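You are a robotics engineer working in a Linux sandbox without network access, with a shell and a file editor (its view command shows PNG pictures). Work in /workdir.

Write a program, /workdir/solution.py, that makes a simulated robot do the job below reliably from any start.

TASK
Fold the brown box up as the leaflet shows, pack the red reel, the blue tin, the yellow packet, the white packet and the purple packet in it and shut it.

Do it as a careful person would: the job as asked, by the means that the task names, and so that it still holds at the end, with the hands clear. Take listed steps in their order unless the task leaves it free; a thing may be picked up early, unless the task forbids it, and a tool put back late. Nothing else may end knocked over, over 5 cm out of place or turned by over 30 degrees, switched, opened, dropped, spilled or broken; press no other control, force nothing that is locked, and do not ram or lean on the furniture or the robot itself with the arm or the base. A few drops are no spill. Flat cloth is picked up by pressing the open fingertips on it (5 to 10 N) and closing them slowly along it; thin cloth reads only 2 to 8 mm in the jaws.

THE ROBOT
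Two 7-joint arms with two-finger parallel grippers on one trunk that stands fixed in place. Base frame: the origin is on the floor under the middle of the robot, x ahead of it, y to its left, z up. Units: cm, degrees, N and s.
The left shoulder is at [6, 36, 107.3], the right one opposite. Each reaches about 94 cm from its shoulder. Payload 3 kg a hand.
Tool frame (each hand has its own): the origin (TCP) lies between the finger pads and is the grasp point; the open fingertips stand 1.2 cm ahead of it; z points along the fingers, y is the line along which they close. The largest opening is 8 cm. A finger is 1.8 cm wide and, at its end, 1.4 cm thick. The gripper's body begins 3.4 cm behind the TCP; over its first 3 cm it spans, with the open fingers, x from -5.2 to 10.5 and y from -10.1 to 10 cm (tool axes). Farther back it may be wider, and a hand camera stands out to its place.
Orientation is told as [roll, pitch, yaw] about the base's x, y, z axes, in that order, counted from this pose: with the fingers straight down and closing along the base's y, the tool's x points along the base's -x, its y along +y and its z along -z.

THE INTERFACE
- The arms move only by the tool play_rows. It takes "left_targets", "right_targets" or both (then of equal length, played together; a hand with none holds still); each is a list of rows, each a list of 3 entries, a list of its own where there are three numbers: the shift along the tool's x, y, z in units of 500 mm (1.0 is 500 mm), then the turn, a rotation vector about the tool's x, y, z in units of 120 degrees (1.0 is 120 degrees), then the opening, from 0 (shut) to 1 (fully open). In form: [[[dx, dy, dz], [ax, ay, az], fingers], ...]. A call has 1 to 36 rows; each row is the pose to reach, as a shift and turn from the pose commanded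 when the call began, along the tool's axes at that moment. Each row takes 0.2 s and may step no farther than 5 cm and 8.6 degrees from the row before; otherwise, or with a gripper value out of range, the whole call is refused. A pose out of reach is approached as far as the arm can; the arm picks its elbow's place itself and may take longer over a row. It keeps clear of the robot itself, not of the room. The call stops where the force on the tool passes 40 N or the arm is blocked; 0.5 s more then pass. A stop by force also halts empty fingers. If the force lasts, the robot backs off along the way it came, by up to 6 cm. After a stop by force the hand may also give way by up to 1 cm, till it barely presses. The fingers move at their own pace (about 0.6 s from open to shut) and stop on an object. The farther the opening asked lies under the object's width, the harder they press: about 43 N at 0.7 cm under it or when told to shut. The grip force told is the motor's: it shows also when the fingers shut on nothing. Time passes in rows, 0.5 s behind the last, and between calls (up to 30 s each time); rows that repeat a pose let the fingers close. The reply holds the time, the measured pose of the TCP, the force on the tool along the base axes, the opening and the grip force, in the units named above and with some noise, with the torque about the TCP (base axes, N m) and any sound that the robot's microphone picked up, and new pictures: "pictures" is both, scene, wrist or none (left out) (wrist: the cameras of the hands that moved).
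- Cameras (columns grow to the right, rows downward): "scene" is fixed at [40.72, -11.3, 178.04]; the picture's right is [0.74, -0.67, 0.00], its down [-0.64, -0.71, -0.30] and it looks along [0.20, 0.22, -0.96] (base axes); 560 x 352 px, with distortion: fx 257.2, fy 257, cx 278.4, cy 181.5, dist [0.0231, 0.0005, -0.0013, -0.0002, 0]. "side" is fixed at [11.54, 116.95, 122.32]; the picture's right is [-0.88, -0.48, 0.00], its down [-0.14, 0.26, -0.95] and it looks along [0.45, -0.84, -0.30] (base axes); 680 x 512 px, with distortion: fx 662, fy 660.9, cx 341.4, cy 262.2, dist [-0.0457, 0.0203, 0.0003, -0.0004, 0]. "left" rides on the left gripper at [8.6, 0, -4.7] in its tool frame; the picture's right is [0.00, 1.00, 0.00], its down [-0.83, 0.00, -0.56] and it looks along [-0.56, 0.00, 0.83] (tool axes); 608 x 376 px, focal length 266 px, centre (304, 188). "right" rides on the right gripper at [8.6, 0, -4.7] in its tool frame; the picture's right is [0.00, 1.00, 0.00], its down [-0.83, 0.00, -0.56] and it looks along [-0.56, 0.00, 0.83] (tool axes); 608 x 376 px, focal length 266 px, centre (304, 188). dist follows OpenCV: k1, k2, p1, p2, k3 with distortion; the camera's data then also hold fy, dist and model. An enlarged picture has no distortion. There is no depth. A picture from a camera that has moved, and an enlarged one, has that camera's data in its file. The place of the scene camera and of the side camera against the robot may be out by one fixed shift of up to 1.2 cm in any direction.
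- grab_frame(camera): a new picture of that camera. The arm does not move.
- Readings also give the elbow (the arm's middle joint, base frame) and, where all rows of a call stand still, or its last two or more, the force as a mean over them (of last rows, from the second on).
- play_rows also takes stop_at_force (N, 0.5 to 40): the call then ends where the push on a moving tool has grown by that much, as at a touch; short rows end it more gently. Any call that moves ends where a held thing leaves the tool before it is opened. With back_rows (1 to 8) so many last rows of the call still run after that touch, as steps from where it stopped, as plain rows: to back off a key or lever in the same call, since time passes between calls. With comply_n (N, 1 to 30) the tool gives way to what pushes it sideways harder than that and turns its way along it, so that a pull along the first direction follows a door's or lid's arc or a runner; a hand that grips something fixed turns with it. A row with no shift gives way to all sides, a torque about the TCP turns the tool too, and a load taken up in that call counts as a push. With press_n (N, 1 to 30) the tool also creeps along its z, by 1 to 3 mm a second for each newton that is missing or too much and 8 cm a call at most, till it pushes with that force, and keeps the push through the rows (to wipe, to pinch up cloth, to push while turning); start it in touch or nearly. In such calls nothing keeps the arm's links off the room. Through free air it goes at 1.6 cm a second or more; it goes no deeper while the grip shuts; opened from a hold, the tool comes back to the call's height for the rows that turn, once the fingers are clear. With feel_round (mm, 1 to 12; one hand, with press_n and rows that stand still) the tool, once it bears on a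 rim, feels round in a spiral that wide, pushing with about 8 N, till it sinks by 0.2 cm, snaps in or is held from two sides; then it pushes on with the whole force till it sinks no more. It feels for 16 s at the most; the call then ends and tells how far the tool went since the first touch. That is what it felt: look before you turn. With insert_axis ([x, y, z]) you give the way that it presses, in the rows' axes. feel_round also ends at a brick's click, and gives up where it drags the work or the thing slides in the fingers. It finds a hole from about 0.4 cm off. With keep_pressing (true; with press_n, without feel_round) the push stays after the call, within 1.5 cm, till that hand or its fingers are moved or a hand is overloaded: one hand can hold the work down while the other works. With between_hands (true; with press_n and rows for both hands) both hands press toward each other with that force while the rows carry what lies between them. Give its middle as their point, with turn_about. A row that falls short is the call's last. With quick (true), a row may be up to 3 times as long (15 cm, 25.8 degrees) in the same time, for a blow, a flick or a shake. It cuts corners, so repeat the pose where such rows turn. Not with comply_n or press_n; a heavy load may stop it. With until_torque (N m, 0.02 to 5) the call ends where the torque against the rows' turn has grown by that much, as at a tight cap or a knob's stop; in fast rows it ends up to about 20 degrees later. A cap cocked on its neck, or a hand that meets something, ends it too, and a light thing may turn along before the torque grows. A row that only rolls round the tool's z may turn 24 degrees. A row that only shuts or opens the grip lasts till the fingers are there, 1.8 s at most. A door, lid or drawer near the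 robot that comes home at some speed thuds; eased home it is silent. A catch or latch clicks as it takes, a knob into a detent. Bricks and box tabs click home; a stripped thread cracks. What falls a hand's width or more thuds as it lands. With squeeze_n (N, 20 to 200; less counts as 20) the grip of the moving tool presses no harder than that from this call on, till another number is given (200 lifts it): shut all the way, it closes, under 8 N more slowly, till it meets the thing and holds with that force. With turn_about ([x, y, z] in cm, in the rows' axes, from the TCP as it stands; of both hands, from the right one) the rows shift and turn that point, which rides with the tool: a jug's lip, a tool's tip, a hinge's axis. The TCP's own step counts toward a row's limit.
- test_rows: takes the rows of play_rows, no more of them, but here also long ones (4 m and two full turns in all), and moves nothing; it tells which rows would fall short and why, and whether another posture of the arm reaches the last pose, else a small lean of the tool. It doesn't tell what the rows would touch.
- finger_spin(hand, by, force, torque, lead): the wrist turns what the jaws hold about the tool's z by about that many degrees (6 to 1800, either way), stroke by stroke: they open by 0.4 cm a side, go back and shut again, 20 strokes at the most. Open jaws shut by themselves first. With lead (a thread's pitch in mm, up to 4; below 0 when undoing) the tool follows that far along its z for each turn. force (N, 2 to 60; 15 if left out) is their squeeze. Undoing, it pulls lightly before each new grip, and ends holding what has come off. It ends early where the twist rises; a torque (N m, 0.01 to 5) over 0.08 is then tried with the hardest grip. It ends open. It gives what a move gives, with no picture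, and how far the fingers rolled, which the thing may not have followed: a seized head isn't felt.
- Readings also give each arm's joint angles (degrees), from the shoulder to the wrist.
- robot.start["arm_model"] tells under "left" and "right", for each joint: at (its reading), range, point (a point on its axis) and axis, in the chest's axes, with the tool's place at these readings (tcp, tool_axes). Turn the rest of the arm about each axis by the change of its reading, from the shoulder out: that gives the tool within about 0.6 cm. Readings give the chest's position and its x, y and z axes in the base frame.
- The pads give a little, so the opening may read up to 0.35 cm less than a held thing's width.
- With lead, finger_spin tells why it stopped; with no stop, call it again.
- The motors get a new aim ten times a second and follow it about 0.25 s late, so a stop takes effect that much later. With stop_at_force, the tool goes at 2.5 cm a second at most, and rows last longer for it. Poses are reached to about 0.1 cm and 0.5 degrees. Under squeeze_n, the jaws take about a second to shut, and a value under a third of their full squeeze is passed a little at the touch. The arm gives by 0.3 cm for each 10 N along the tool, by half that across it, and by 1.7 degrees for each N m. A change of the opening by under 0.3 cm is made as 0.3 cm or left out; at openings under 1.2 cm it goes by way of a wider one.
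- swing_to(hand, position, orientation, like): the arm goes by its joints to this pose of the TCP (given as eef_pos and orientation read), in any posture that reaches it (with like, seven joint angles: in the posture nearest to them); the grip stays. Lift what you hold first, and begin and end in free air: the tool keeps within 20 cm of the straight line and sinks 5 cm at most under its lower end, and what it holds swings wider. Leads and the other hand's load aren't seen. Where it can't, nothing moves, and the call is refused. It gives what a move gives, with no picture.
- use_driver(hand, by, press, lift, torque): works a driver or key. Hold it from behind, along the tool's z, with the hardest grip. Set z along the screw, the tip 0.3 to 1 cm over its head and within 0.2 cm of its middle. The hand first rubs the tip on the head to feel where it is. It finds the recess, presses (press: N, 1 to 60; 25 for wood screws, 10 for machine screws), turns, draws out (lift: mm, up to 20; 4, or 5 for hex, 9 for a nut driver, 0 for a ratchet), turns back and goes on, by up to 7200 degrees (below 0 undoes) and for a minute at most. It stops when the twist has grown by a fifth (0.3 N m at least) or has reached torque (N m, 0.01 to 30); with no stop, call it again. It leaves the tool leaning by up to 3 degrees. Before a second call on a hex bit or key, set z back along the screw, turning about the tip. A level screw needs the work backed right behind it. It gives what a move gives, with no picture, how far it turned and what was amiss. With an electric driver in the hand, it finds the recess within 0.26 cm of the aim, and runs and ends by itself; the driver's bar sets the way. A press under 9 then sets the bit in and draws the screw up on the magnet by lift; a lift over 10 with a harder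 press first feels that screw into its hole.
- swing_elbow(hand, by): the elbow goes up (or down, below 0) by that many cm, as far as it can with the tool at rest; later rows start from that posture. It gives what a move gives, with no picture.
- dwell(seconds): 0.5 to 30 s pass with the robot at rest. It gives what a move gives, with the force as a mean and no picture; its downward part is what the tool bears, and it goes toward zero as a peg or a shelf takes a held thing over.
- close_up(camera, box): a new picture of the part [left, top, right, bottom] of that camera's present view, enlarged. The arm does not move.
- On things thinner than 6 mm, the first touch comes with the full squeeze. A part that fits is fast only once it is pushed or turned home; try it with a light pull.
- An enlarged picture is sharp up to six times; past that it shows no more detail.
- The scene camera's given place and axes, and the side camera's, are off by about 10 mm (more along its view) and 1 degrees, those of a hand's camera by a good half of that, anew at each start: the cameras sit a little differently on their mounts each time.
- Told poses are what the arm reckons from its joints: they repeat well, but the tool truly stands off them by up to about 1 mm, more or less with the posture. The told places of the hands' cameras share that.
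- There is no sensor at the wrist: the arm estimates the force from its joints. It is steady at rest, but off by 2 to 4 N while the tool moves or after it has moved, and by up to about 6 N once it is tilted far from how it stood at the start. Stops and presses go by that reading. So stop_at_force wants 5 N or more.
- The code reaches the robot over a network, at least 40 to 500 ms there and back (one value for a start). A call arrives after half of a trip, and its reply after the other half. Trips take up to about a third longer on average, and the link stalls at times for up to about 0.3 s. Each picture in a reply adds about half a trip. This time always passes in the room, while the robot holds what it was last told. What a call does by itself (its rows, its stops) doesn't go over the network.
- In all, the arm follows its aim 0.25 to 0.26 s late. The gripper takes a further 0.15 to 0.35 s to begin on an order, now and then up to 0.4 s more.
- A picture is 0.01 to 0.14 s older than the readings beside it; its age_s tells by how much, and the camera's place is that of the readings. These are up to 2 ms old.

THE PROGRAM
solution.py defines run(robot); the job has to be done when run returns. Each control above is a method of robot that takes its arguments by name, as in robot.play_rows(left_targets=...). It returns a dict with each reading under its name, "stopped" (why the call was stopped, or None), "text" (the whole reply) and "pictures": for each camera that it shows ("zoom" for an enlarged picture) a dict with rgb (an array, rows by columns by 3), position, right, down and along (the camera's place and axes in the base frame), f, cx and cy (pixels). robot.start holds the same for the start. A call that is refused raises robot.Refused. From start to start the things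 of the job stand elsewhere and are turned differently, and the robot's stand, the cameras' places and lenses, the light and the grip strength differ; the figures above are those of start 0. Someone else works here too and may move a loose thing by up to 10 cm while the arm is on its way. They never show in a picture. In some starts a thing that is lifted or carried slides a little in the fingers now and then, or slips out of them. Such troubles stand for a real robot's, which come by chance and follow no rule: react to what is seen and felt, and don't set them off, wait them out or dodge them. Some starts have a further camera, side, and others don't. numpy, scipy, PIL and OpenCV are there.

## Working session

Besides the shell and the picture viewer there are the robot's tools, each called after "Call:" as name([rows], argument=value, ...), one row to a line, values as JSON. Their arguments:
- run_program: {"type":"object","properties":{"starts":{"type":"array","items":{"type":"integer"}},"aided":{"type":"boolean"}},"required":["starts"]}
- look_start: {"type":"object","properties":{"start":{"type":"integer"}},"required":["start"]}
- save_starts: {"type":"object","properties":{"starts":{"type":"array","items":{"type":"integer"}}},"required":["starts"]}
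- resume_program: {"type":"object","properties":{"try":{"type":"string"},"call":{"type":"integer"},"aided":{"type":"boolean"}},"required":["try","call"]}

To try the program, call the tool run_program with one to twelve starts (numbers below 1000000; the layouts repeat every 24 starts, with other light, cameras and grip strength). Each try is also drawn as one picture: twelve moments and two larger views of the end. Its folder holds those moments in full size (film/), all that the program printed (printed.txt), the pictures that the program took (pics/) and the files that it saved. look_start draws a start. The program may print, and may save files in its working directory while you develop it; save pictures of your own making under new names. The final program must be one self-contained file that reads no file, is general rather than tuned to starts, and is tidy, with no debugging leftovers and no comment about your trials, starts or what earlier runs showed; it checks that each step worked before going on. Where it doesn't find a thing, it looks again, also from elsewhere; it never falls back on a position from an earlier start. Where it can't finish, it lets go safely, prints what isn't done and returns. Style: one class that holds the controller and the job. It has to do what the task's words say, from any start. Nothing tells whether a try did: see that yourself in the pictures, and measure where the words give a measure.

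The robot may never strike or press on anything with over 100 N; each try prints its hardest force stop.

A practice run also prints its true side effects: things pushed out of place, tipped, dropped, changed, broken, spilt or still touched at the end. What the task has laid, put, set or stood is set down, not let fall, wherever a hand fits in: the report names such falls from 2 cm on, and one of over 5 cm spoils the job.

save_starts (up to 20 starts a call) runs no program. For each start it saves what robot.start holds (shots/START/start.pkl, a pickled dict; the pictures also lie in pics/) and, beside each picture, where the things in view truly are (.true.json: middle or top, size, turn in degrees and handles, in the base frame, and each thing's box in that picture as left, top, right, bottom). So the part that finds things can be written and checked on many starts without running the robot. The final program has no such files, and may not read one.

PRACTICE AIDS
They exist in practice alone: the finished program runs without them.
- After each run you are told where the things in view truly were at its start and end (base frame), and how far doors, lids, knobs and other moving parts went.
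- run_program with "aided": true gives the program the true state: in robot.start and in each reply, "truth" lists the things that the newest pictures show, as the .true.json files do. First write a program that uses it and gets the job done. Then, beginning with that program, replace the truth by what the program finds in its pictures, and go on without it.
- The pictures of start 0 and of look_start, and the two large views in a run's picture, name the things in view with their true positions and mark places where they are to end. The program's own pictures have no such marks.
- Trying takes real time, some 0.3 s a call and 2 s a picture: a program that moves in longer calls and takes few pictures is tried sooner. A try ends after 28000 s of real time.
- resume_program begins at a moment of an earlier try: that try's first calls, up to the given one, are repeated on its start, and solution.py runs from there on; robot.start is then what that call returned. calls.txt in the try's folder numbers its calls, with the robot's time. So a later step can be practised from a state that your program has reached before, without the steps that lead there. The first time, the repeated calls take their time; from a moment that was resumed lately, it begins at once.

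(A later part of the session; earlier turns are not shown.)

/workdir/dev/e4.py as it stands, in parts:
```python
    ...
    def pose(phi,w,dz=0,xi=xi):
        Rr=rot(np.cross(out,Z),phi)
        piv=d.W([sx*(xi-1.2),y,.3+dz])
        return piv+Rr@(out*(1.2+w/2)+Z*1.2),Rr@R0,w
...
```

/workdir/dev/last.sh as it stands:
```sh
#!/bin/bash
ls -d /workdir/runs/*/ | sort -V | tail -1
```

View /tmp/t.png

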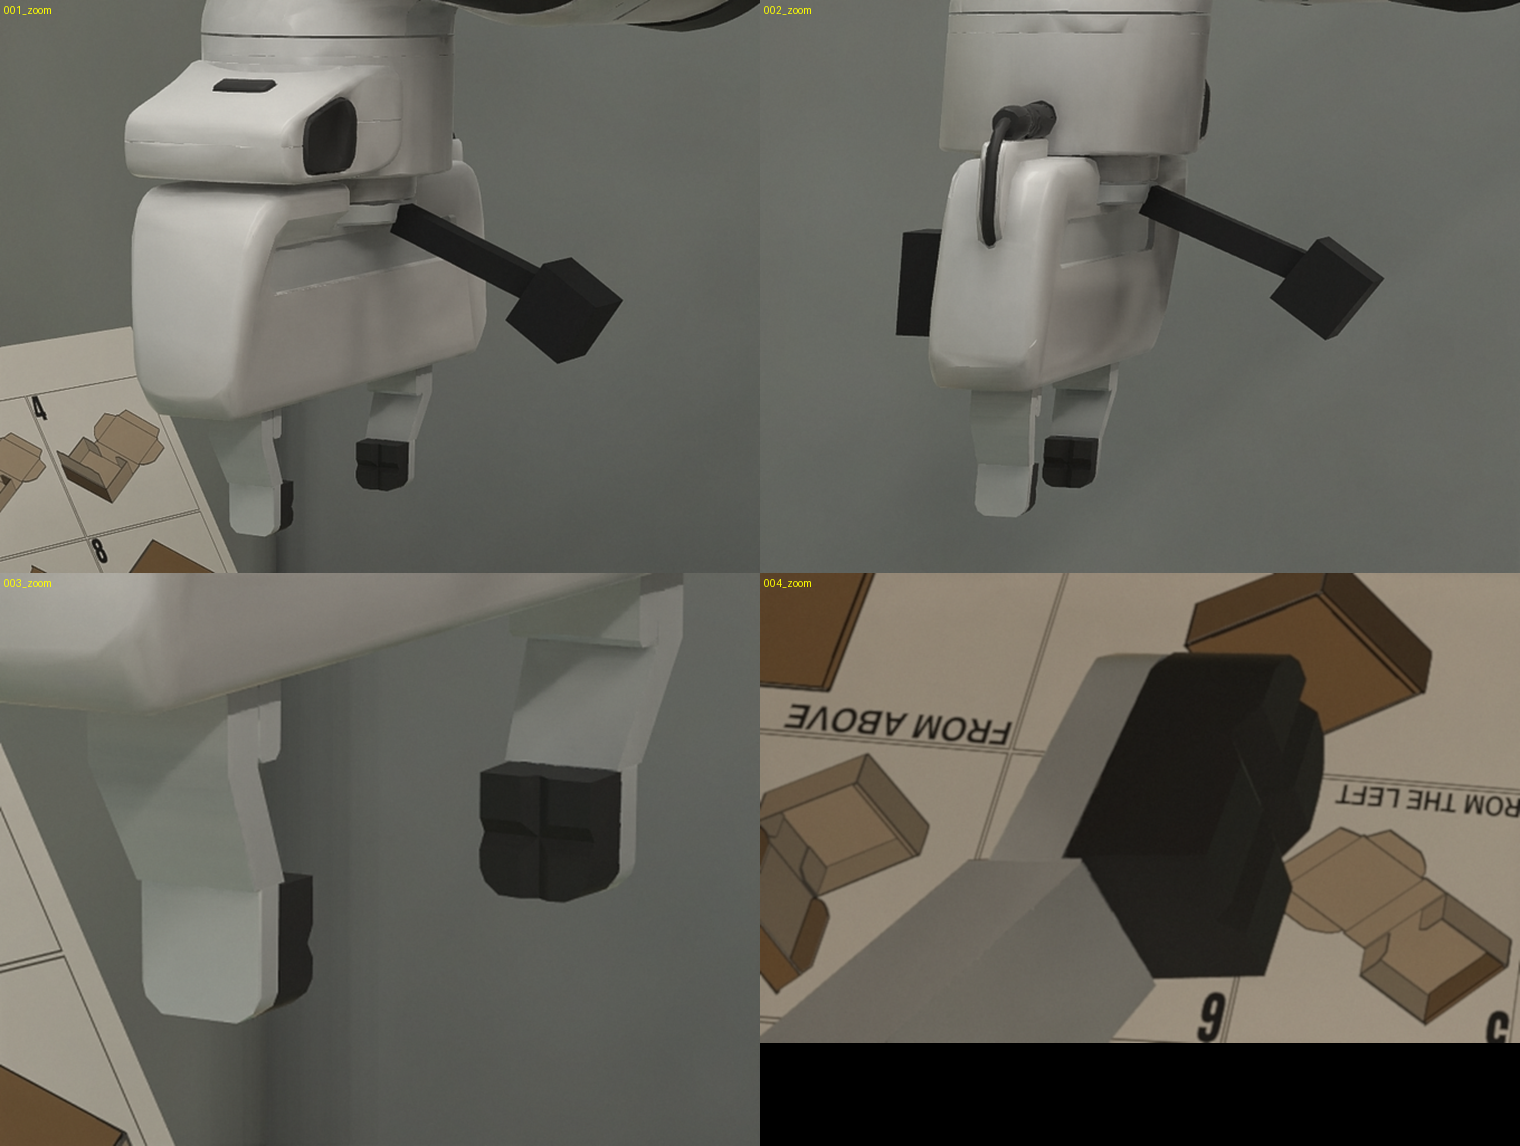

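View /tmp/t2.png

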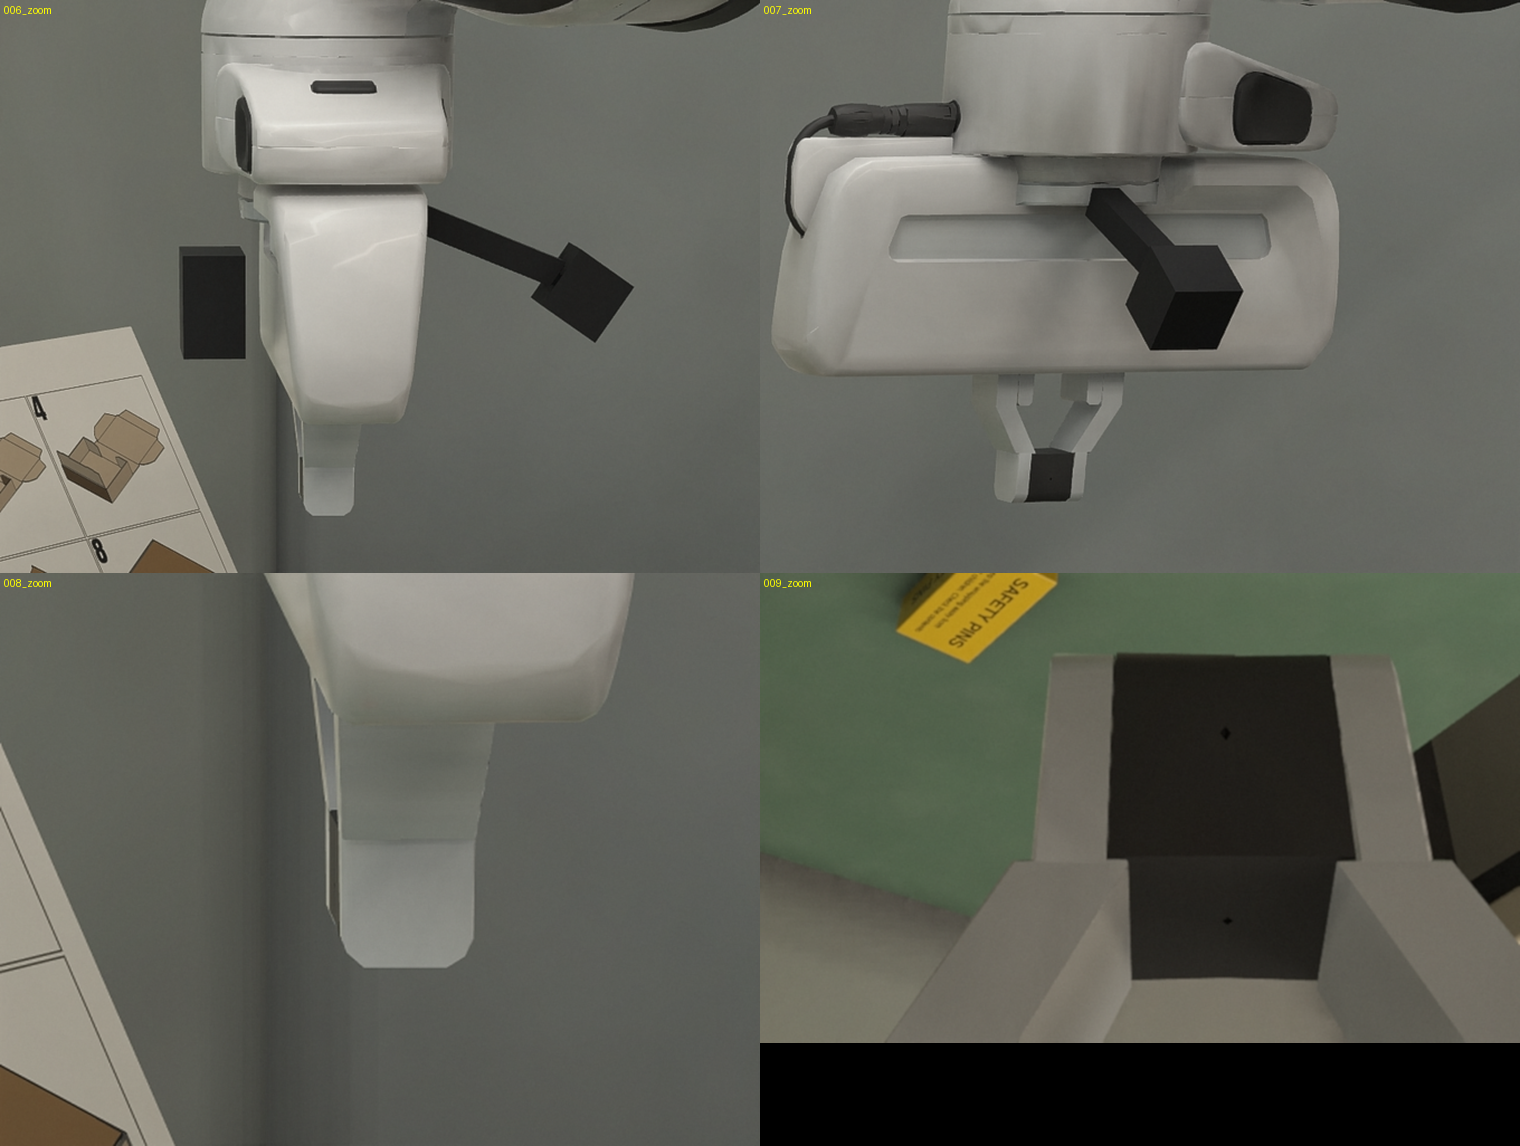

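```bash
cd /workdir && cat > dev/ortho.py <<'EOF'
import pickle,sys,numpy as np,cv2
sys.path.insert(0,'dev')
def project(c,P):
    d=P-np.asarray(c['position']); z=d@np.asarray(c['along']); x=d@np.asarray(c['right'])/z; y=d@np.asarray(c['down'])/z
    if c.get('dist') is not None:
        k1,k2,p1,p2,k3=c['dist']; r=x*x+y*y; g=1+k1*r+k2*r*r+k3*r**3
        x,y=x*g+2*p1*x*y+p2*(r+2*x*x),y*g+p1*(r+2*y*y)+2*p2*x*y
    return c['cx']+c['f']*x,c['cy']+c.get('fy',c['f'])*y
def ortho(c,x0=25,x1=115,y0=-80,y1=70,k=2.5,z=74):
    xs=x1-np.arange(int((x1-x0)*k))/k; ys=y1-np.arange(int((y1-y0)*k))/k
    P=np.stack([*np.meshgrid(xs,ys,indexing='ij'),np.full((len(xs),len(ys)),z)],-1)
    u,v=project(c,P); return cv2.remap(np.ascontiguousarray(c['rgb']),u.astype('f'),v.astype('f'),cv2.INTER_CUBIC)
if __name__=='__main__':
    ims=[]
    for s in range(24):
        d=pickle.load(open(f'shots/{s}/start.pkl','rb')); o=ortho(d['pictures']['scene']).copy()
        for x in(45,88): cv2.line(o,(0,int((115-x)*2.5)),(374,int((115-x)*2.5)),(255,255,0),1)
        cv2.line(o,(175,0),(175,225),(255,255,0),1)
        cv2.putText(o,f"{s}{' S' if 'side' in d['pictures'] else ''}",(3,15),0,.5,(255,0,255),2); ims.append(o)
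    cv2.imwrite('/tmp/o.png',np.vstack([np.hstack(ims[i:i+4]) for i in range(0,24,4)])[...,::-1])
EOF
python3 dev/ortho.py
```

```text
(no output)
```

View /tmp/o.png

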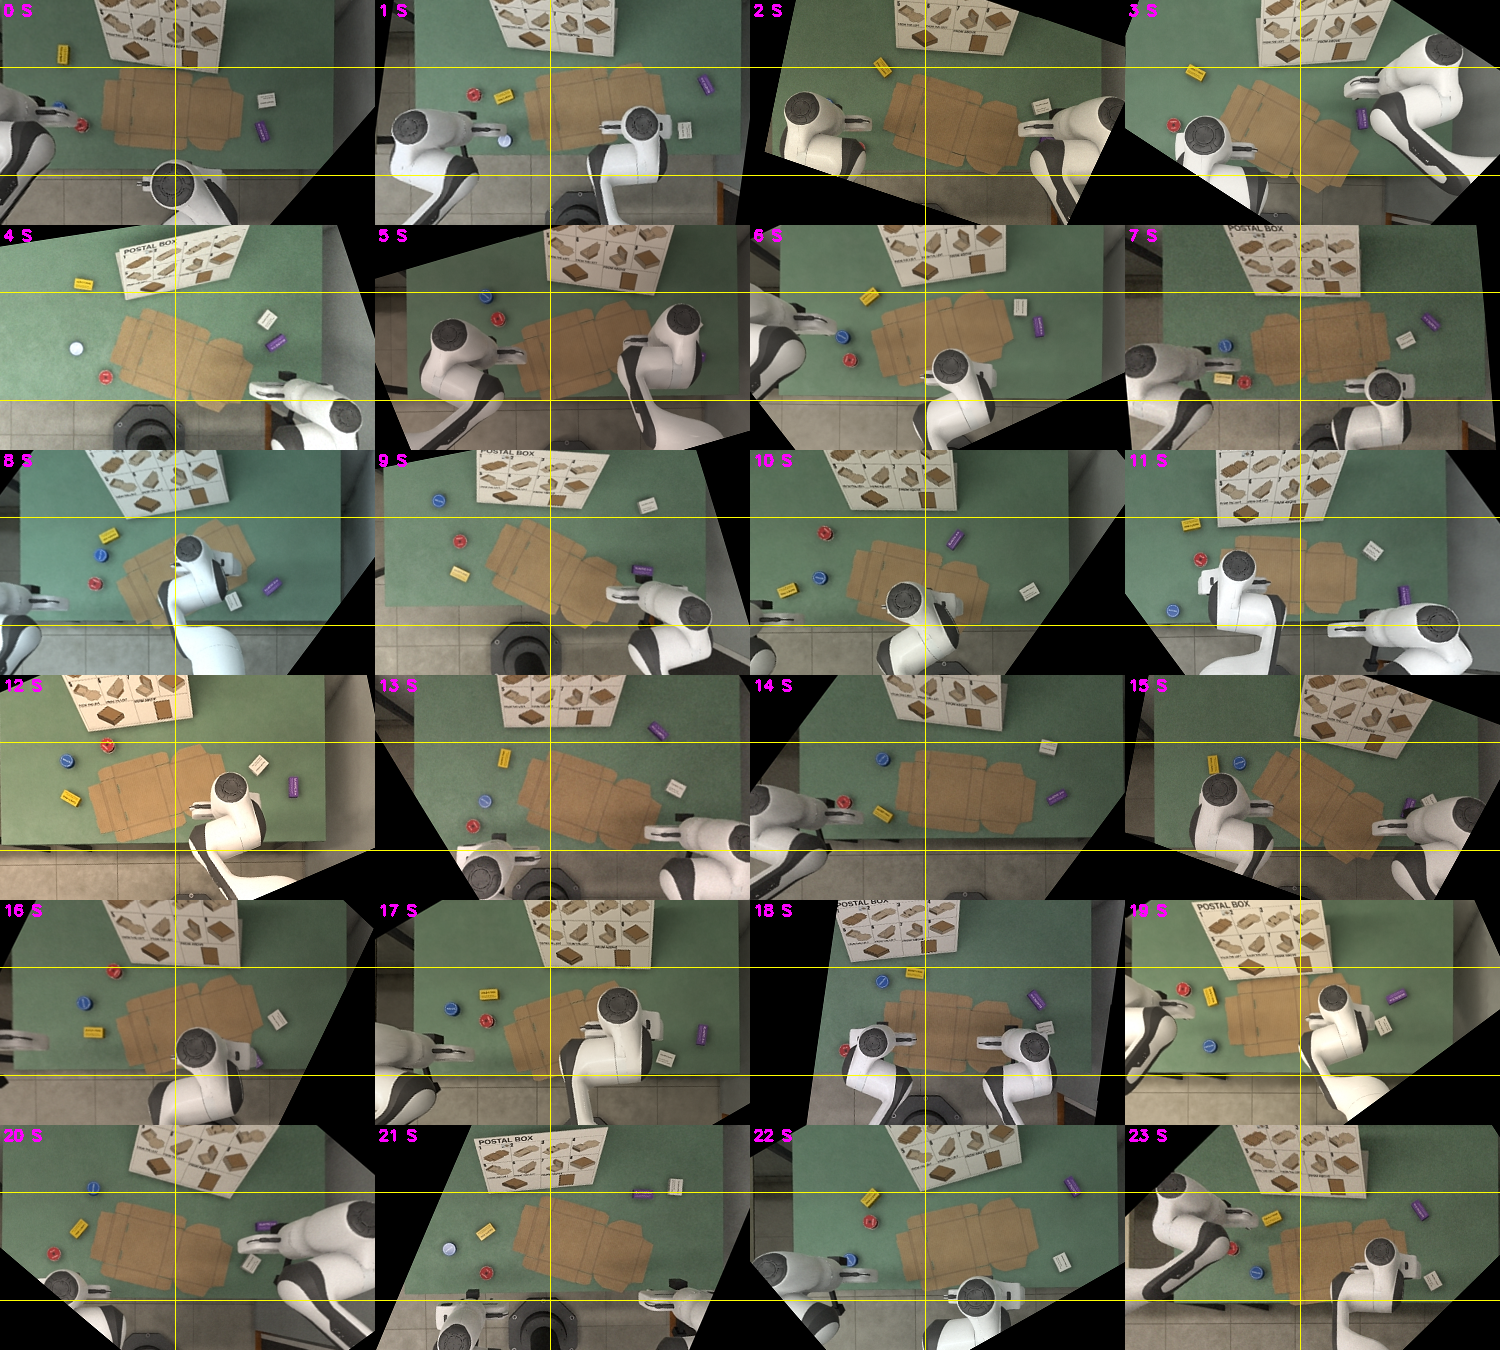

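```bash
cd /workdir && cat > dev/lib2.py <<'EOF'
import numpy as np, cv2, json
from scipy.spatial.transform import Rotation as Rot
np.set_printoptions(suppress=True,linewidth=200)
DOWN=np.diag([-1.,1.,-1.]); X,Y,Z=np.eye(3)
def print(*a,**k):
    with open('log.txt','a') as f: f.write(' '.join(str(x) for x in a)+'\n')
def V(*a): return np.array(a,float)
def unit(a): return np.asarray(a,float)/np.linalg.norm(a)
def rot(axis,deg): return Rot.from_rotvec(unit(axis)*np.radians(deg)).as_matrix()
def sin(a): return np.sin(np.radians(a))
def cos(a): return np.cos(np.radians(a))
def aim(cam,lean=None,deg=0):
    """fingers down, camera toward cam; the wrist leans toward lean"""
    x=unit(cam); R=np.column_stack([x,np.cross(-Z,x),-Z])
    return R if not deg else rot(np.cross(Z,lean),deg)@R
MID={'left':-76.,'right':75.}
def split(h,R):
    u=-R[:,2]; ax=np.cross(Z,u); n=np.linalg.norm(ax); sw=ax/n*np.arctan2(n,u[2]) if n>1e-9 else np.zeros(3)
    T=Rot.from_rotvec(-sw).as_matrix()@R@DOWN; yaw=np.degrees(np.arctan2(T[1,0],T[0,0]))
    return np.r_[np.degrees(sw[:2]),(yaw-MID[h]+180)%360-180+MID[h]]
def join(o): return Rot.from_rotvec([o[0],o[1],0],degrees=True).as_matrix()@rot(Z,o[2])@DOWN
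class Trouble(Exception): pass
class Dev:
    def __init__(s,robot):
        s.r=robot; s.last=robot.start; s.cmd={}; s.T={}; s.n=0; s.cams={}
        for h in('left','right'): s.sync(h); s.cmd[h][2]=s.last[h+'_width']
        s.table=74.0; s.upd(robot.start); s.tr('start'); s.boxtruth()
    def upd(s,r):
        for t in r.get('truth') or []: s.T[t['name']]=t
    def meas(s,h):
        return np.array(s.last[h+'_eef_pos']),Rot.from_euler('xyz',s.last[h+'_orientation'],degrees=True).as_matrix()@DOWN
    def sync(s,h):
        p,R=s.meas(h); s.cmd[h]=[p,R,s.cmd[h][2] if h in s.cmd else 8.]
    def F(s,h): return s.B.T@np.array(s.last[h+'_contact_force'])
    def ang(s,n): return s.T['brown box '+n]['now']
    def tr(s,tag='',cam='scene'):
        r=s.r.grab_frame(camera=cam); s.n+=1; s.upd(r); s.cams[cam]=r['pictures'][cam]
        L=r.get('truth') or []
        ab=lambda n:''.join(w[0] if w in('left','right') else w[:2].title() for w in n[10:].split())
        b=s.T.get('brown box',{})
        print(f'#{s.n} {tag}:',b.get('centre'),b.get('yaw'),b.get('tilt'),' '.join(f"{ab(t['name'])}={t['now']:.0f}" for t in sorted(L,key=lambda t:t['name']) if 'now' in t))
        s.fresh=L
        return r
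    PIV={'right side':(10.15,0),'left side':(-10.15,0),'front wall':(0,-8.65),'back wall':(0,8.65)}
    def boxtruth(s):
        b=s.T['brown box']; c=V(*b['centre'][:2]); yaws=[]
        for t in s.fresh:
            k=t['name'][10:]
            if k in s.PIV:
                d=V(*t['pivot'][:2])-c; q=s.PIV[k]; a=np.degrees(np.arctan2(d[1],d[0])-np.arctan2(q[1],q[0])); yaws.append((a-b['yaw']+180)%360-180)
        s.yaw=b['yaw']+(np.clip(np.mean(yaws),-.5,.5) if yaws else 0)
        s.c=V(*c,s.table); s.B=rot(Z,s.yaw)
    def W(s,p): return s.c+s.B@np.asarray(p,float)
    def L(s,p): return s.B.T@(np.asarray(p)-s.c)
    def P(s,p,R,w=None,at=(0,0,1.2)):
        """box-frame pose of the tool point at -> base-frame waypoint"""
        return s.W(np.asarray(p,float)-R@np.asarray(at,float)),s.B@R,w
    def pt(s,h,at=(0,0,1.2)):
        p,R=s.meas(h); return s.L(p+R@np.asarray(at,float))
    def play(s,left=None,right=None,step=3.0,turn=7.0,hold=0,touch=False,**kw):
        paths={h:w for h,w in(('left',left),('right',right)) if w}
        n=max(len(w) for w in paths.values())
        cur={h:tuple(s.cmd[h]) for h in paths}; rows={h:[] for h in paths}
        for i in range(n):
            tg={h:tuple(c if a is None else a for a,c in zip(w[min(i,len(w)-1)],cur[h])) for h,w in paths.items()}
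            o={h:(split(h,cur[h][1]),split(h,tg[h][1])) for h in paths}
            k=max(1,*(int(np.ceil(max(np.linalg.norm(tg[h][0]-cur[h][0])/step,np.linalg.norm(o[h][1]-o[h][0])/turn)-1e-6)) for h in paths))
            for h in paths:
                for j in range(1,k+1):
                    f=j/k; rows[h].append((cur[h][0]+f*(tg[h][0]-cur[h][0]),join(o[h][0]+f*(o[h][1]-o[h][0])),cur[h][2]+f*(tg[h][2]-cur[h][2])))
                cur[h]=tg[h]
        for h in paths: rows[h]+=[rows[h][-1]]*hold
        N=len(next(iter(rows.values())))
        for a in range(0,N,36):
            args={}
            for h in paths:
                p0,R0,_=s.cmd[h]
                args[h+'_targets']=[[(R0.T@(p-p0)/50).tolist(),(Rot.from_matrix(R0.T@R).as_rotvec(degrees=True)/120).tolist(),float(np.clip(w/8,0,1))] for p,R,w in rows[h][a:a+36]]
            r=s.r.play_rows(**args,**kw); s.last=r; s.n+=1; s.upd(r)
            for h in paths: s.cmd[h]=list(rows[h][a:a+36][-1])
            extra=[l for l in r['text'].split('\n') if l.strip() and not l.startswith(('t:','left_','right_','chest','left joints','right joints','stops so far'))]
            if extra: print(f'  #{s.n} !',' | '.join(extra)[:260])
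            short='out of reach' in r['text']
            if r['stopped'] or short or 'press_n' in kw or 'comply_n' in kw:
                for h in paths: s.sync(h)
                if short or (r['stopped'] and not touch): raise Trouble('blocked')
                if r['stopped']: break
        return r
    def go(s,h,*w,**kw): return s.play(**{h:list(w)},**kw)
    def up(s,h,z=12,w=None):
        p=s.cmd[h][0].copy(); p[2]=max(p[2],s.table+z); return p,None,w
    def over(s,pose,z=12):
        p=pose[0].copy(); p[2]=s.table+z; return p,pose[1],pose[2]
    def st(s,h,tag='',at=(0,0,1.2)):
        p,R=s.meas(h)
        print(f'  #{s.n} {tag} {h[0]} at',s.pt(h,at).round(2),'err',(s.B.T@(p-s.cmd[h][0])).round(2),'F',s.F(h).round(1),'w',s.last[h+'_width'])
    def zoom(s,cam,p,size):
        if cam not in s.cams: s.cams[cam]=s.r.grab_frame(camera=cam)['pictures'][cam]; s.n+=1
        c=s.cams[cam]
        d=np.asarray(p)-c['position']; z=d@c['along']; u=c['cx']+c['f']*(d@c['right'])/z; v=c['cy']+c['f']*(d@c['down'])/z
        H,Wd=c['rgb'].shape[:2]; a=size*c['f']/z/2; b=a*H/Wd
        s.n+=1
        return s.r.close_up(camera=cam,box=[max(0,u-a),max(0,v-b),min(Wd,u+a),min(H,v+b)])
def run(robot):
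    d=Dev(robot)
    try: main(d)
    except Trouble as e:
        print('TROUBLE',e); d.st('left'); d.st('right'); d.tr('trouble'); d.zoom('side',d.W([0,0,8]),70)
EOF
cat > dev/e6.py <<'EOF'
def drag(d,c,yaw):
    pl,pr=V(-3,-8,0.3),V(-8,16,0.3); RL,RR=aim(-Y),aim(Y)
    a,b=d.P(pl,RL,0),d.P(pr,RR,0)
    d.play([d.up('left'),d.over(a),d.over(a,2.5)],[d.up('right'),d.over(b),d.over(b,2.5)])
    dn=V(0,0,-.4)
    d.play([d.P(pl+dn,RL)],[d.P(pr+dn,RR)],step=.4,hold=1); d.st('left'); d.st('right')
    c0,y0=d.c.copy(),d.yaw; A=[];B=[]
    for f in np.linspace(0,1,6)[1:]:
        d.c=c0+f*(V(*c,74)-c0); d.B=rot(Z,y0+f*(yaw-y0)); A.append(d.P(pl+dn,RL)); B.append(d.P(pr+dn,RR))
    d.play(A,B,step=.8,hold=1); d.st('left'); d.st('right')
    d.play([d.up('left')],[d.up('right')]); d.tr('dragged'); d.boxtruth()
def side(d,push,hold,sx,over):
    out=sx*X; C=(-.9,0,1.2); RH=aim(-out)
    def Q(r,th,al,off=0.):
        e=cos(th)*out+sin(th)*Z; n=sin(th)*out-cos(th)*Z
        return d.P(10.15*out+.15*Z+r*e+(.15+off)*n,aim(out,out,al),8,C)
    hp=d.P(-3*out+.3*Z,RH,8)
    if over:
        q=Q(7,0,35,1.3)
        d.play(**{push:[d.up(push),d.over(q),q,Q(4.5,0,35,1.3)],hold:[d.up(hold),d.over(hp),d.over(hp,2.5)]})
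    else:
        q=Q(6.3,0,0,-.6)
        d.play(**{push:[d.up(push),d.over(q),q],hold:[d.up(hold),d.over(hp),d.over(hp,2.5)]})
    d.go(hold,d.P(-3*out+(.3-1.15)*Z,RH),step=.4,hold=2); d.st(hold)
    if over:
        d.go(push,*[Q(4.5,t,35,1.3*max(0,1-t/50)) for t in range(5,61,5)],step=.4,hold=1); d.st(push,60,C); d.tr()
    else:
        d.go(push,Q(6.0,0,0,.08),step=.3,hold=2); d.st(push,'down',C); F0=d.F(push)
        for r in (5.2,4.9,4.7,4.5,4.3):
            d.go(push,Q(r,0,0,.1),step=.2,hold=2); d.st(push,r,C)
            if (d.F(push)-F0)@out>9: break
        def A(t): return Q(np.interp(t,[0,25,60],[r,r+.1,4.5]),t,np.interp(t,[0,10,50],[0,3,35]),np.interp(t,[0,30,60],[.1,.2,0]))
        for a,b in((0,15),(15,35),(35,60)):
            d.go(push,*[A(t) for t in np.linspace(a,b,6)[1:]],step=.3,hold=1); d.st(push,b,C); d.tr()
    d.go(push,*[Q(4.5,t,35) for t in (70,80,90)],step=.4,hold=1); d.st(push,90,C); d.st(hold); d.tr()
    d.go(push,*[Q(4.5,t,35) for t in (70,55)],step=.6,hold=1); d.tr('released')
    d.go(push,*[Q(4.5,t,35) for t in (70,90,100,112)],step=.4,hold=1); d.st(push,112,C); d.st(hold); d.tr()
    d.go(push,*[Q(4.5,t,35) for t in (90,60)],step=.6,hold=1); d.tr('released')
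    d.go(hold,d.over(hp,2.5),step=.5)
    d.play(**{push:[d.over(Q(6,45,35),7),d.over(Q(7,0,0),12)],hold:[d.up(hold)]}); d.tr('off'); d.boxtruth()
def main(d):
    drag(d,(54,3),150)
    side(d,'right','left',-1,False)
    side(d,'left','right',1,True)
    d.r.dwell(seconds=20); d.n+=1; d.tr('later')
    d.zoom('side',d.W([0,0,5]),60)
EOF
cat dev/lib2.py dev/e6.py > solution.py
```

```text
(no output)
```

Call:
resume_program(try="012_start18", call=4, aided=true)

```text
start 18: the program ran to its end; ended at 103 s after 47 calls; force stops 0; side effects: none; picture: runs/015_start18/film.png
truly, at the start (base frame, cm): brown box middle [62.7, -2.3, 74.1], turned 174.0 degrees; red reel middle [55.1, 31.9, 74.9], turned 101.0 degrees; brown box inside top [62.7, -2.5, 74.3], turned 174.0 degrees; blue tin middle [82.2, 17.5, 74.9], turned 138.0 degrees; yellow packet middle [85.5, 4.7, 74.9], turned -98.0 degrees; white packet middle [63.6, -46.1, 74.8], turned -78.0 degrees; purple packet middle [74.8, -43.0, 74.9], turned 38.0 degrees; brown box lid middle [60.4, -24.3, 74.1], turned to 0.0 degrees (shut 90.0, open 0.0); brown box inner wall middle [64.5, 14.8, 74.1], turned to -0.0 degrees (shut 90.0, open 0.0); brown box wall top middle [64.2, 11.9, 74.1], turned to -0.0 degrees (shut 90.0, open 0.0); brown box front wall middle [63.8, 9.0, 74.1], turned to -0.0 degrees (shut 90.0, open 0.0); brown box lid flap middle [59.3, -34.6, 74.1], turned to 0.0 degrees (shut 90.0, open 0.0); brown box right front ear middle [51.1, 10.2, 74.1], turned to -0.0 degrees (shut 90.0, open 0.0); brown box back wall middle [61.5, -13.6, 74.1], turned to -0.0 degrees (shut 90.0, open 0.0); brown box right lid wing middle [48.7, -23.5, 74.1], turned to 0.0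 degrees (shut 90.0, open 0.0); brown box left lid wing middle [72.1, -25.9, 74.1], turned to 0.0 degrees (shut 90.0, open 0.0)
truly, at the end (base frame, cm): brown box middle [54.6, 2.5, 74.2], turned 152.0 degrees; red reel middle [55.1, 31.9, 74.9], turned 101.0 degrees; brown box inside top [54.5, 2.4, 74.3], turned 152.0 degrees; blue tin middle [82.2, 17.5, 74.9], turned 138.0 degrees; yellow packet middle [85.5, 4.7, 74.9], turned -98.0 degrees; white packet middle [63.6, -46.1, 74.8], turned -78.0 degrees; purple packet middle [74.8, -43.0, 74.9], turned 38.0 degrees; brown box right side middle [44.3, 8.0, 76.3], turned to 54.5 degrees (shut 90.0, open 0.0); brown box left side middle [65.9, -3.5, 74.2], turned to 1.0 degrees (shut 90.0, open 0.0); brown box right back ear middle [39.0, -2.0, 76.3], turned to 0.0 degrees (shut 90.0, open 0.0); brown box right front ear middle [49.5, 17.9, 76.3], turned to 0.0 degrees (shut 90.0, open 0.0); brown box back wall middle [49.3, -7.5, 74.2], turned to -0.0 degrees (shut 90.0, open 0.0); brown box front wall middle [59.9, 12.5, 74.2], turned to 0.0 degrees (shut 90.0, open 0.0); brown box wall top middle [61.3, 15.2, 74.2], turned to 0.0 degrees (shut 90.0, open 0.0); brown box left back ear middle [60.6, -13.4, 74.2], turned to 0.0 degrees (shut 90.0, open 0.0); brown box left front ear middle [71.2, 6.4, 74.2], turned to 0.0 degrees (shut 90.0, open 0.0)
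truly, parts that move: brown box lid turns from 90 (shut) to 0 (open) degrees: 0 at the start, 0 to 0 on the way, 0 at the end; brown box inner wall turns from 90 (shut) to 0 (open) degrees: -0 at the start, -0 to -0 on the way, -0 at the end; brown box wall top turns from 90 (shut) to 0 (open) degrees: -0 at the start, -0 to -0 on the way, 0 at the end; brown box front wall turns from 90 (shut) to 0 (open) degrees: -0 at the start, -0 to -0 on the way, 0 at the end; brown box lid flap turns from 90 (shut) to 0 (open) degrees: 0 at the start, 0 to 0 on the way, 0 at the end; brown box right front ear turns from 90 (shut) to 0 (open) degrees: -0 at the start, -0 to -0 on the way, 0 at the end; brown box back wall turns from 90 (shut) to 0 (open) degrees: -0 at the start, -0 to -0 on the way, -0 at the end; brown box right lid wing turns from 90 (shut) to 0 (open) degrees: 0 at the start, 0 to 0 on the way, 0 at the end
```

```bash
cd /workdir && cat $(sh dev/last.sh)/log.txt
```

```text
#1 start: [58.6, -1.7, 74.2] 171.0 0 BaWa=-0 FrWa=0 lBaEa=0 lSi=0 Li=0 rBaEa=0 rFrEa=0 rSi=0 WaTo=0
  #3  l at [-2.91 -7.94  0.36] err [0.09 0.06 0.46] F [ 5.4 -3.5 14. ] w 0.0
  #3  r at [-8.   15.97  0.3 ] err [ 0.   -0.04  0.4 ] F [3.1 1.4 8.9] w 0.0
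  #4  l at [-3.11 -7.95  0.37] err [-0.1   0.05  0.47] F [-2.4 -0.4  9.9] w 0.0
  #4  r at [-8.2  15.96  0.32] err [-0.2  -0.04  0.42] F [-2.9 -0.8  7.7] w 0.0
#6 dragged: [54.4, 2.5, 74.2] 152.0 0 BaWa=-0 FrWa=0 InWa=-0 lBaEa=0 lFrEa=0 lLiWi=0 lSi=0 Li=0 WaTo=0
  #8  l at [3.02 0.02 0.32] err [0.02 0.02 1.17] F [ 9.3 -1.7 29.7] w 7.99
  #9 down r at [-16.17  -0.03   0.03] err [-0.02 -0.03  0.11] F [0.9 1.4 1.8] w 7.99
  #10 5.2 r at [-15.53  -0.     0.02] err [-0.18 -0.    0.12] F [-2.9  0.8  2.5] w 7.99
  #11 4.9 r at [-15.51   0.01   0.02] err [-0.45  0.01  0.12] F [-9.9 -1.7  0.7] w 7.99
  #12 15 r at [-15.02  -0.03   1.13] err [-0.01 -0.02 -0.02] F [ 0.1  0.6 -0.8] w 7.99
#13 : [54.5, 2.5, 74.1] 152.0 0 BaWa=0 FrWa=0 lBaEa=0 lFrEa=0 lSi=1 rBaEa=0 rFrEa=0 rSi=0 WaTo=0
  #14 35 r at [-14.33   0.05   2.62] err [-0.02  0.05 -0.06] F [ 0.7 -0.4 -0.5] w 7.99
#15 : [54.5, 2.5, 74.1] 152.0 0 BaWa=0 FrWa=0 lBaEa=0 lFrEa=0 lSi=1 rBaEa=0 rFrEa=0 rSi=0 WaTo=0
  #16 60 r at [-12.55  -0.05   3.92] err [-0.02 -0.05 -0.05] F [-0.1  0.5 -0.4] w 7.99
#17 : [54.5, 2.5, 74.1] 152.0 0 BaWa=0 FrWa=0 lBaEa=0 lFrEa=0 lSi=1 rBaEa=0 rFrEa=0 rSi=0 WaTo=0
  #18 90 r at [-10.3   -0.04   4.59] err [-0.   -0.04 -0.07] F [-0.2  0.2 -1.1] w 7.99
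  #18  l at [2.96 0.05 0.33] err [-0.04  0.05  1.18] F [ 7.7 -1.1 29.2] w 7.99
#19 : [54.5, 2.5, 74.1] 152.0 0 BaWa=0 FrWa=0 lBaEa=0 lFrEa=0 lSi=1 rBaEa=0 rFrEa=0 rSi=0 WaTo=0
#21 released: [54.5, 2.4, 74.1] 152.0 0 BaWa=0 FrWa=0 lBaEa=0 lFrEa=0 lSi=1 rBaEa=0 rFrEa=0 rSi=0 WaTo=0
  #22 112 r at [-8.62 -0.02  4.38] err [-0.02 -0.02  0.  ] F [-0.2 -1.  -0.5] w 7.99
  #22  l at [2.94 0.04 0.34] err [-0.05  0.04  1.19] F [ 6.9 -0.8 28.8] w 7.99
#23 : [54.5, 2.4, 74.1] 152.0 0 BaWa=0 FrWa=0 lBaEa=0 lFrEa=0 lSi=1 rBaEa=0 rFrEa=0 rSi=0 WaTo=0
#25 released: [54.5, 2.4, 74.1] 152.0 0 BaWa=0 FrWa=0 lBaEa=0 lFrEa=0 lSi=1 rBaEa=0 rFrEa=0 rSi=0 WaTo=0
#28 off: [54.4, 2.4, 74.2] 152.0 0 BaWa=-0 FrWa=0 lBaEa=0 lFrEa=0 lSi=1 rBaEa=0 rFrEa=0 rSi=0 WaTo=0
  #30  r at [-3.05 -0.13  0.29] err [-0.04 -0.13  1.14] F [ 2.4  7.7 22.8] w 7.99
  #31 60 l at [12.7   0.11  3.95] err [ 0.16  0.12 -0.02] F [ 4.4 -0.  -0.8] w 7.99
#32 : [54.6, 2.5, 74.1] 152.0 0 BaWa=0 FrWa=0 lBaEa=0 lFrEa=0 lSi=1 rBaEa=0 rFrEa=0 rSi=57 WaTo=0
  #33 90 l at [10.5   0.06  4.69] err [0.19 0.06 0.04] F [ 5.3 -1.3  0.5] w 7.99
  #33  r at [-3.08 -0.2   0.32] err [-0.08 -0.19  1.17] F [ 1.   5.6 22.2] w 7.99
#34 : [54.6, 2.5, 74.1] 152.0 0 BaWa=0 FrWa=0 lBaEa=0 lFrEa=0 lSi=1 rBaEa=0 rFrEa=0 rSi=86 WaTo=0
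#36 released: [54.6, 2.5, 74.1] 152.0 0 BaWa=0 FrWa=0 lBaEa=0 lFrEa=0 lSi=1 rBaEa=0 rFrEa=0 rSi=53 WaTo=0
  #37 112 l at [8.75 0.   4.44] err [0.14 0.   0.06] F [ 2.4 -0.2  4.3] w 7.99
  #37  r at [-3.09 -0.21  0.32] err [-0.08 -0.21  1.17] F [ 0.7  5.1 22.1] w 7.99
#38 : [54.6, 2.5, 74.1] 152.0 0 BaWa=0 FrWa=0 lBaEa=0 lFrEa=0 lSi=1 rBaEa=0 rFrEa=0 rSi=109 WaTo=0
#40 released: [54.6, 2.5, 74.1] 152.0 0 BaWa=0 FrWa=0 lBaEa=0 lFrEa=0 lSi=1 rBaEa=0 rFrEa=0 rSi=57 WaTo=0
#43 off: [54.6, 2.5, 74.2] 152.0 0 BaWa=-0 FrWa=0 lBaEa=0 lFrEa=0 lSi=1 rBaEa=0 rFrEa=0 rSi=54 WaTo=0
#45 later: [54.6, 2.5, 74.2] 152.0 0 BaWa=-0 FrWa=0 lBaEa=0 lFrEa=0 lSi=1 rBaEa=0 rFrEa=0 rSi=54 WaTo=0
```

```bash
cd /workdir && sed -n '/^def tipz/,$p' runs/011_start0/solution.py | head -50; head -c 3500 runs/011_start0/log.txt 2>/dev/null || head -c 3500 runs/011_start0/printed.txt; sed -n 25,36p runs/015_start18/calls.txt | cut -c1-100; ls runs/015_start18/pics | tail -4
```

```text
def tipz(a): return 1.2*np.cos(np.radians(a))+.9*np.sin(np.radians(a))
def run(robot):
    d=Dev(robot); d.boxtruth(); by=d.T['brown box']['yaw']-180
    RL=hand(by-90,d.B@-Y,20); RR=hand(by+90,d.B@Y,10)
    pl=d.W([3,-4,tipz(20)+.3]); pr=d.W([15.5+1.4+0.6,3,tipz(10)])
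    d.play(left=[(pl+V(0,0,8),RL,8)],right=[(pr+V(0,0,8),RR,0)])
    d.play(left=[(pl+V(0,0,.6),RL,8)],right=[(pr+V(0,0,.6),RR,0)],hold=2)
    d.play(right=[(pr-V(0,0,.5),RR,0)],step=0.15,stop_at_force=6); d.st('right','touch')
    zt=d.L(d.meas('right')[0])[2]-.04
    d.play(left=[(pl-V(0,0,.3),RL,8)],step=0.15,stop_at_force=8); d.st('left','touch')
    d.play(left=[(d.cmd['left'][0]-V(0,0,.6),RL,8)],step=.2,hold=2); d.st('left','press')
    d.tr('held'); d.boxtruth()
    for x in np.arange(16.8,16,-.1):
        d.play(right=[(d.W([x,3,zt]),RR,0)],hold=2); d.st('right',f'in {x:.1f}')
        if (d.B.T@d.F('right'))[0]>12: break
    for a in (6,12,20,30,40,50,60):
        t=np.radians(a); k=(5.35-(16.7-x))
        d.play(right=[(d.W([x-k*(1-np.cos(t)),3,zt+k*np.sin(t)]),RR,0)],step=0.2,hold=2); d.st('right',f'arc {a}')
        if a in(12,30,60): d.tr()
    d.zoom('side',d.W([15,3,1]),20)
    d.st('left')
    if d.T['brown box right side']['now']<5: return
    d.play(left=[(d.cmd['left'][0]+V(0,0,1),RL,8)],step=.5) if 0 else 0
    for a in (90,110):
        t=np.radians(a); h=min(4,4.5*np.sin(t))
        d.play(right=[(d.W([10.15+h/np.tan(t)+1.2+.15,3,zt+h]),RR,0)],step=0.4,hold=2); d.st('right',f'arc {a}'); d.tr()
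        d.play(right=[(d.W([17,3,zt+h]),RR,0)],step=0.6,hold=2); d.tr('released')
    robot.dwell(seconds=20); d.tr('later')
    d.zoom('side',d.W([15,3,1]),30)
  #3 ! stopped in row 7 (right hand): the force on the tool changed by as much as was asked; the commanded pose now lies on the row's line, as far along as the tool got
  #3 touch r loc [17.45  3.    1.39] err [0. 0. 0.] F [-0.2 -1.3  0.3] w 0.0
  #4 touch l loc [ 2.93 -4.02  1.76] err [-0.07 -0.02  0.32] F [-0.3 -0.4  7.3] w 8.0
  #5 press l loc [ 2.91 -4.02  1.74] err [-0.09 -0.02  0.9 ] F [ 5.2 -1.  20.9] w 8.0
#6 held: [69.6, 10.1, 74.1] 175.0 0 BaWa=0 FrWa=0 InWa=-0 lFrEa=0 lSi=0 rBaEa=0 rFrEa=0 rSi=0 WaTo=-0
  #7 in 16.8 r loc [16.86  2.97  1.38] err [ 0.06 -0.03  0.03] F [ 0.4 -0.2  1.2] w 0.0
  #8 in 16.7 r loc [16.74  2.97  1.39] err [ 0.04 -0.03  0.04] F [ 0.7 -0.3 -0.4] w 0.0
  #9 in 16.6 r loc [16.7   2.94  1.38] err [ 0.1  -0.06  0.03] F [ 2.2 -1.4  1. ] w 0.0
  #10 in 16.5 r loc [16.69  2.94  1.38] err [ 0.19 -0.06  0.03] F [ 2.7 -1.9  1.2] w 0.0
  #11 in 16.4 r loc [16.6   2.96  1.37] err [ 0.2  -0.04  0.02] F [ 3.9 -2.2  0.6] w 0.0
  #12 in 16.3 r loc [16.56  2.98  1.37] err [ 0.26 -0.02  0.02] F [ 4.9 -2.5  0.9] w 0.0
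  #13 in 16.2 r loc [16.53  2.96  1.38] err [ 0.33 -0.04  0.03] F [ 6.  -0.6  1.9] w 0.0
  #14 in 16.1 r loc [16.48  2.98  1.38] err [ 0.38 -0.02  0.03] F [ 7.  -1.4  2. ] w 0.0
  #15 in 16.0 r loc [16.41  3.01  1.39] err [0.41 0.01 0.04] F [8.7 0.6 2.8] w 0.0
  #16 arc 6 r loc [16.35  3.03  1.61] err [ 0.37  0.03 -0.23] F [ 7.9  0.2 -0.8] w 0.0
  #17 arc 12 r loc [16.23  3.03  2.08] err [ 0.33  0.03 -0.24] F [ 6.7  0.9 -3. ] w 0.0
#18 : [69.9, 10.2, 74.1] 176.0 0 BaWa=0 FrWa=0 InWa=-0 lFrEa=0 lSi=0 rBaEa=0 rFrEa=0 rSi=8 WaTo=-0
  #19 arc 20 r loc [16.12  3.05  2.67] err [ 0.4   0.05 -0.27] F [ 6.4 -0.5 -4.6] w 0.0
  #20 arc 30 r loc [15.72  3.1   3.36] err [ 0.34  0.1  -0.31] F [ 6.6 -0.  -4.8] w 0.0
#21 : [70.1, 10.3, 74.1] 177.0 0 BaWa=0 FrWa=0 InWa=-0 lFrEa=0 lSi=0 rBaEa=0 rFrEa=0 rSi=20 WaTo=-0
  #22 arc 40 r loc [15.28  3.06  4.17] err [ 0.37  0.06 -0.17] F [ 8.7  1.3 -3. ] w 0.0
  #23 ! right hand out of reach, approached as far as the arm can: row 3 (row 3: the arm would meet the other arm; short by 0.4 cm and 0.0 degrees)
  #23 arc 50 r loc [15.27  3.06  4.19] err [ 0.93  0.06 -0.72] F [ 8.5  1.4 -2.7] w 0.0
  #24 ! right hand out of reach, approached as far as the arm can: row 2 (row 2: the arm would meet the other arm; short by 0.3 cm and 0.0 degrees)
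  #24 arc 60 r loc [15.26  3.06  4.2 ] err [ 1.59  0.06 -1.18] F [ 8.8  1.2 -2.6] w 0.0
#25 : [70.1, 10.3, 74.1] 177.0 0 BaWa=0 FrWa=0 InWa=-0 lFrEa=0 lSi=0 rBaEa=0 rFrEa=0 rSi=30 WaTo=-0
  #26  l loc [ 2.63 -4.09  1.74] err [-0.37 -0.09  0.9 ] F [-5.4  1.  16.8] w 7.96
  #27 ! right hand out of reach, approached as far as the arm can: row 1 (row 1: the arm would meet the other arm; short by 0.4 cm and 0.0 degrees)
  #27 arc 90 r loc [15.25  3.06  4.21] err [ 3.75  0.06 -1.14] F [ 8.9  1.4 -2.3] w 0.0
#28 : [70.1, 10.3, 74.1] 177.0 0 BaWa=0 FrWa=0 InWa=-0 lFrEa=0 lSi=0 rBaEa=0 rFrEa=0 rSi=30 WaTo=-0
#30 released: [70.1, 10.3, 74.1] 177.0 0 BaWa=0 FrWa=0 InWa=-0 lFrEa=0 lSi=0 rBaEa=0 rFrEa=0 rSi=12 WaTo=-0
  #31 ! right hand out of reach, approached as far as the arm can: row 15 (row 15: the arm would meet the other arm; short by 0.3 cm and 0.0 degrees)
  #31 arc 110 r loc [14.95  2.96  4.37] err [ 4.9  -0.04 -0.98] F [ 1.7 -0.9 -0.4] w 0.0
#32 : [70.1, 10.3, 74.1] 177.0 0 BaWa=0 FrWa=0 InWa=-0 lFrEa=0 lSi=0 rBaEa=0 rFrEa=0 rSi=12 WaTo=-0
#34 released: [70.1, 10.3, 74.1] 177.0 0 BaWa=0 FrWa=0 InWa=-0 lFrEa=0 lSi=0 rBaEa=0 rFrEa=0 rSi=12 WaTo=-0
#35 25 45.1 s grab_frame
26 48.4 s play_rows
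27 48.5 s grab_frame
28 50.7 s play_rows
29 50.8 s grab_frame
30 52.4 s play_rows
31 55.0 s play_rows
32 55.0 s grab_frame
33 61.1 s play_rows
34 63.3 s play_rows
35 68.5 s play_rows
36 68.5 s grab_frame
058_side.json
058_side.png
059_zoom.json
059_zoom.png
```

```bash
cd /workdir
cat > dev/e7.py <<'EOF'
def main(d):
    push,hold='left','right'; out=X; C=(-.9,0,1.2)
    d.cmd[hold][0][2]-=1.15
    def Q(r,th,al,off=0.):
        e=cos(th)*out+sin(th)*Z; n=sin(th)*out-cos(th)*Z
        return d.P(10.15*out+.15*Z+r*e+(.15+off)*n,aim(out,out,al),8,C)
    def A(t): return Q(4.5,t,35,1.1*max(0,1-t/55)) if t>=0 else Q(4.5,0,35,1.1-t*.08)
    cur=0
    def to(t,hold=1):
        nonlocal cur
        d.go(push,*[A(a) for a in np.linspace(cur,t,int(abs(t-cur)/8)+2)[1:]],step=.6,hold=hold); cur=t
    def rd(tag):
        d.r.grab_frame; r=d.r.grab_frame(camera='scene'); d.upd(r); d.n+=1
        p,R=d.meas(push); e=d.B.T@(p-d.cmd[push][0]); th=d.ang('right side'); n=sin(th)*out-cos(th)*Z
        print(f'#{d.n} {tag} cmd {cur} angle {th}  defl {e@n:.2f} Fn {d.F(push)@n:.1f} F',d.F(push).round(1))
    for t in (15,45,70,90):
        to(t,3); rd('bent'); to(max(-5,t*.4-15),3); rd('   rest')
    to(90,3); rd('bent'); d.r.dwell(seconds=25); d.n+=1; rd('held 25'); to(20,3); rd('   rest')
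    for k in range(3): to(90)
    for k in range(3): to(90); to(30)
    rd('   rest after cycles')
    for t in (110,130,150,165):
        to(t,3); rd('bent'); to(t*.4,3); rd('   rest')
    d.r.dwell(seconds=25); d.n+=1; rd('later')
    d.zoom('side',d.W([5,0,5]),40)
EOF
cat dev/lib2.py dev/e7.py > solution.py
```

```text
(no output)
```

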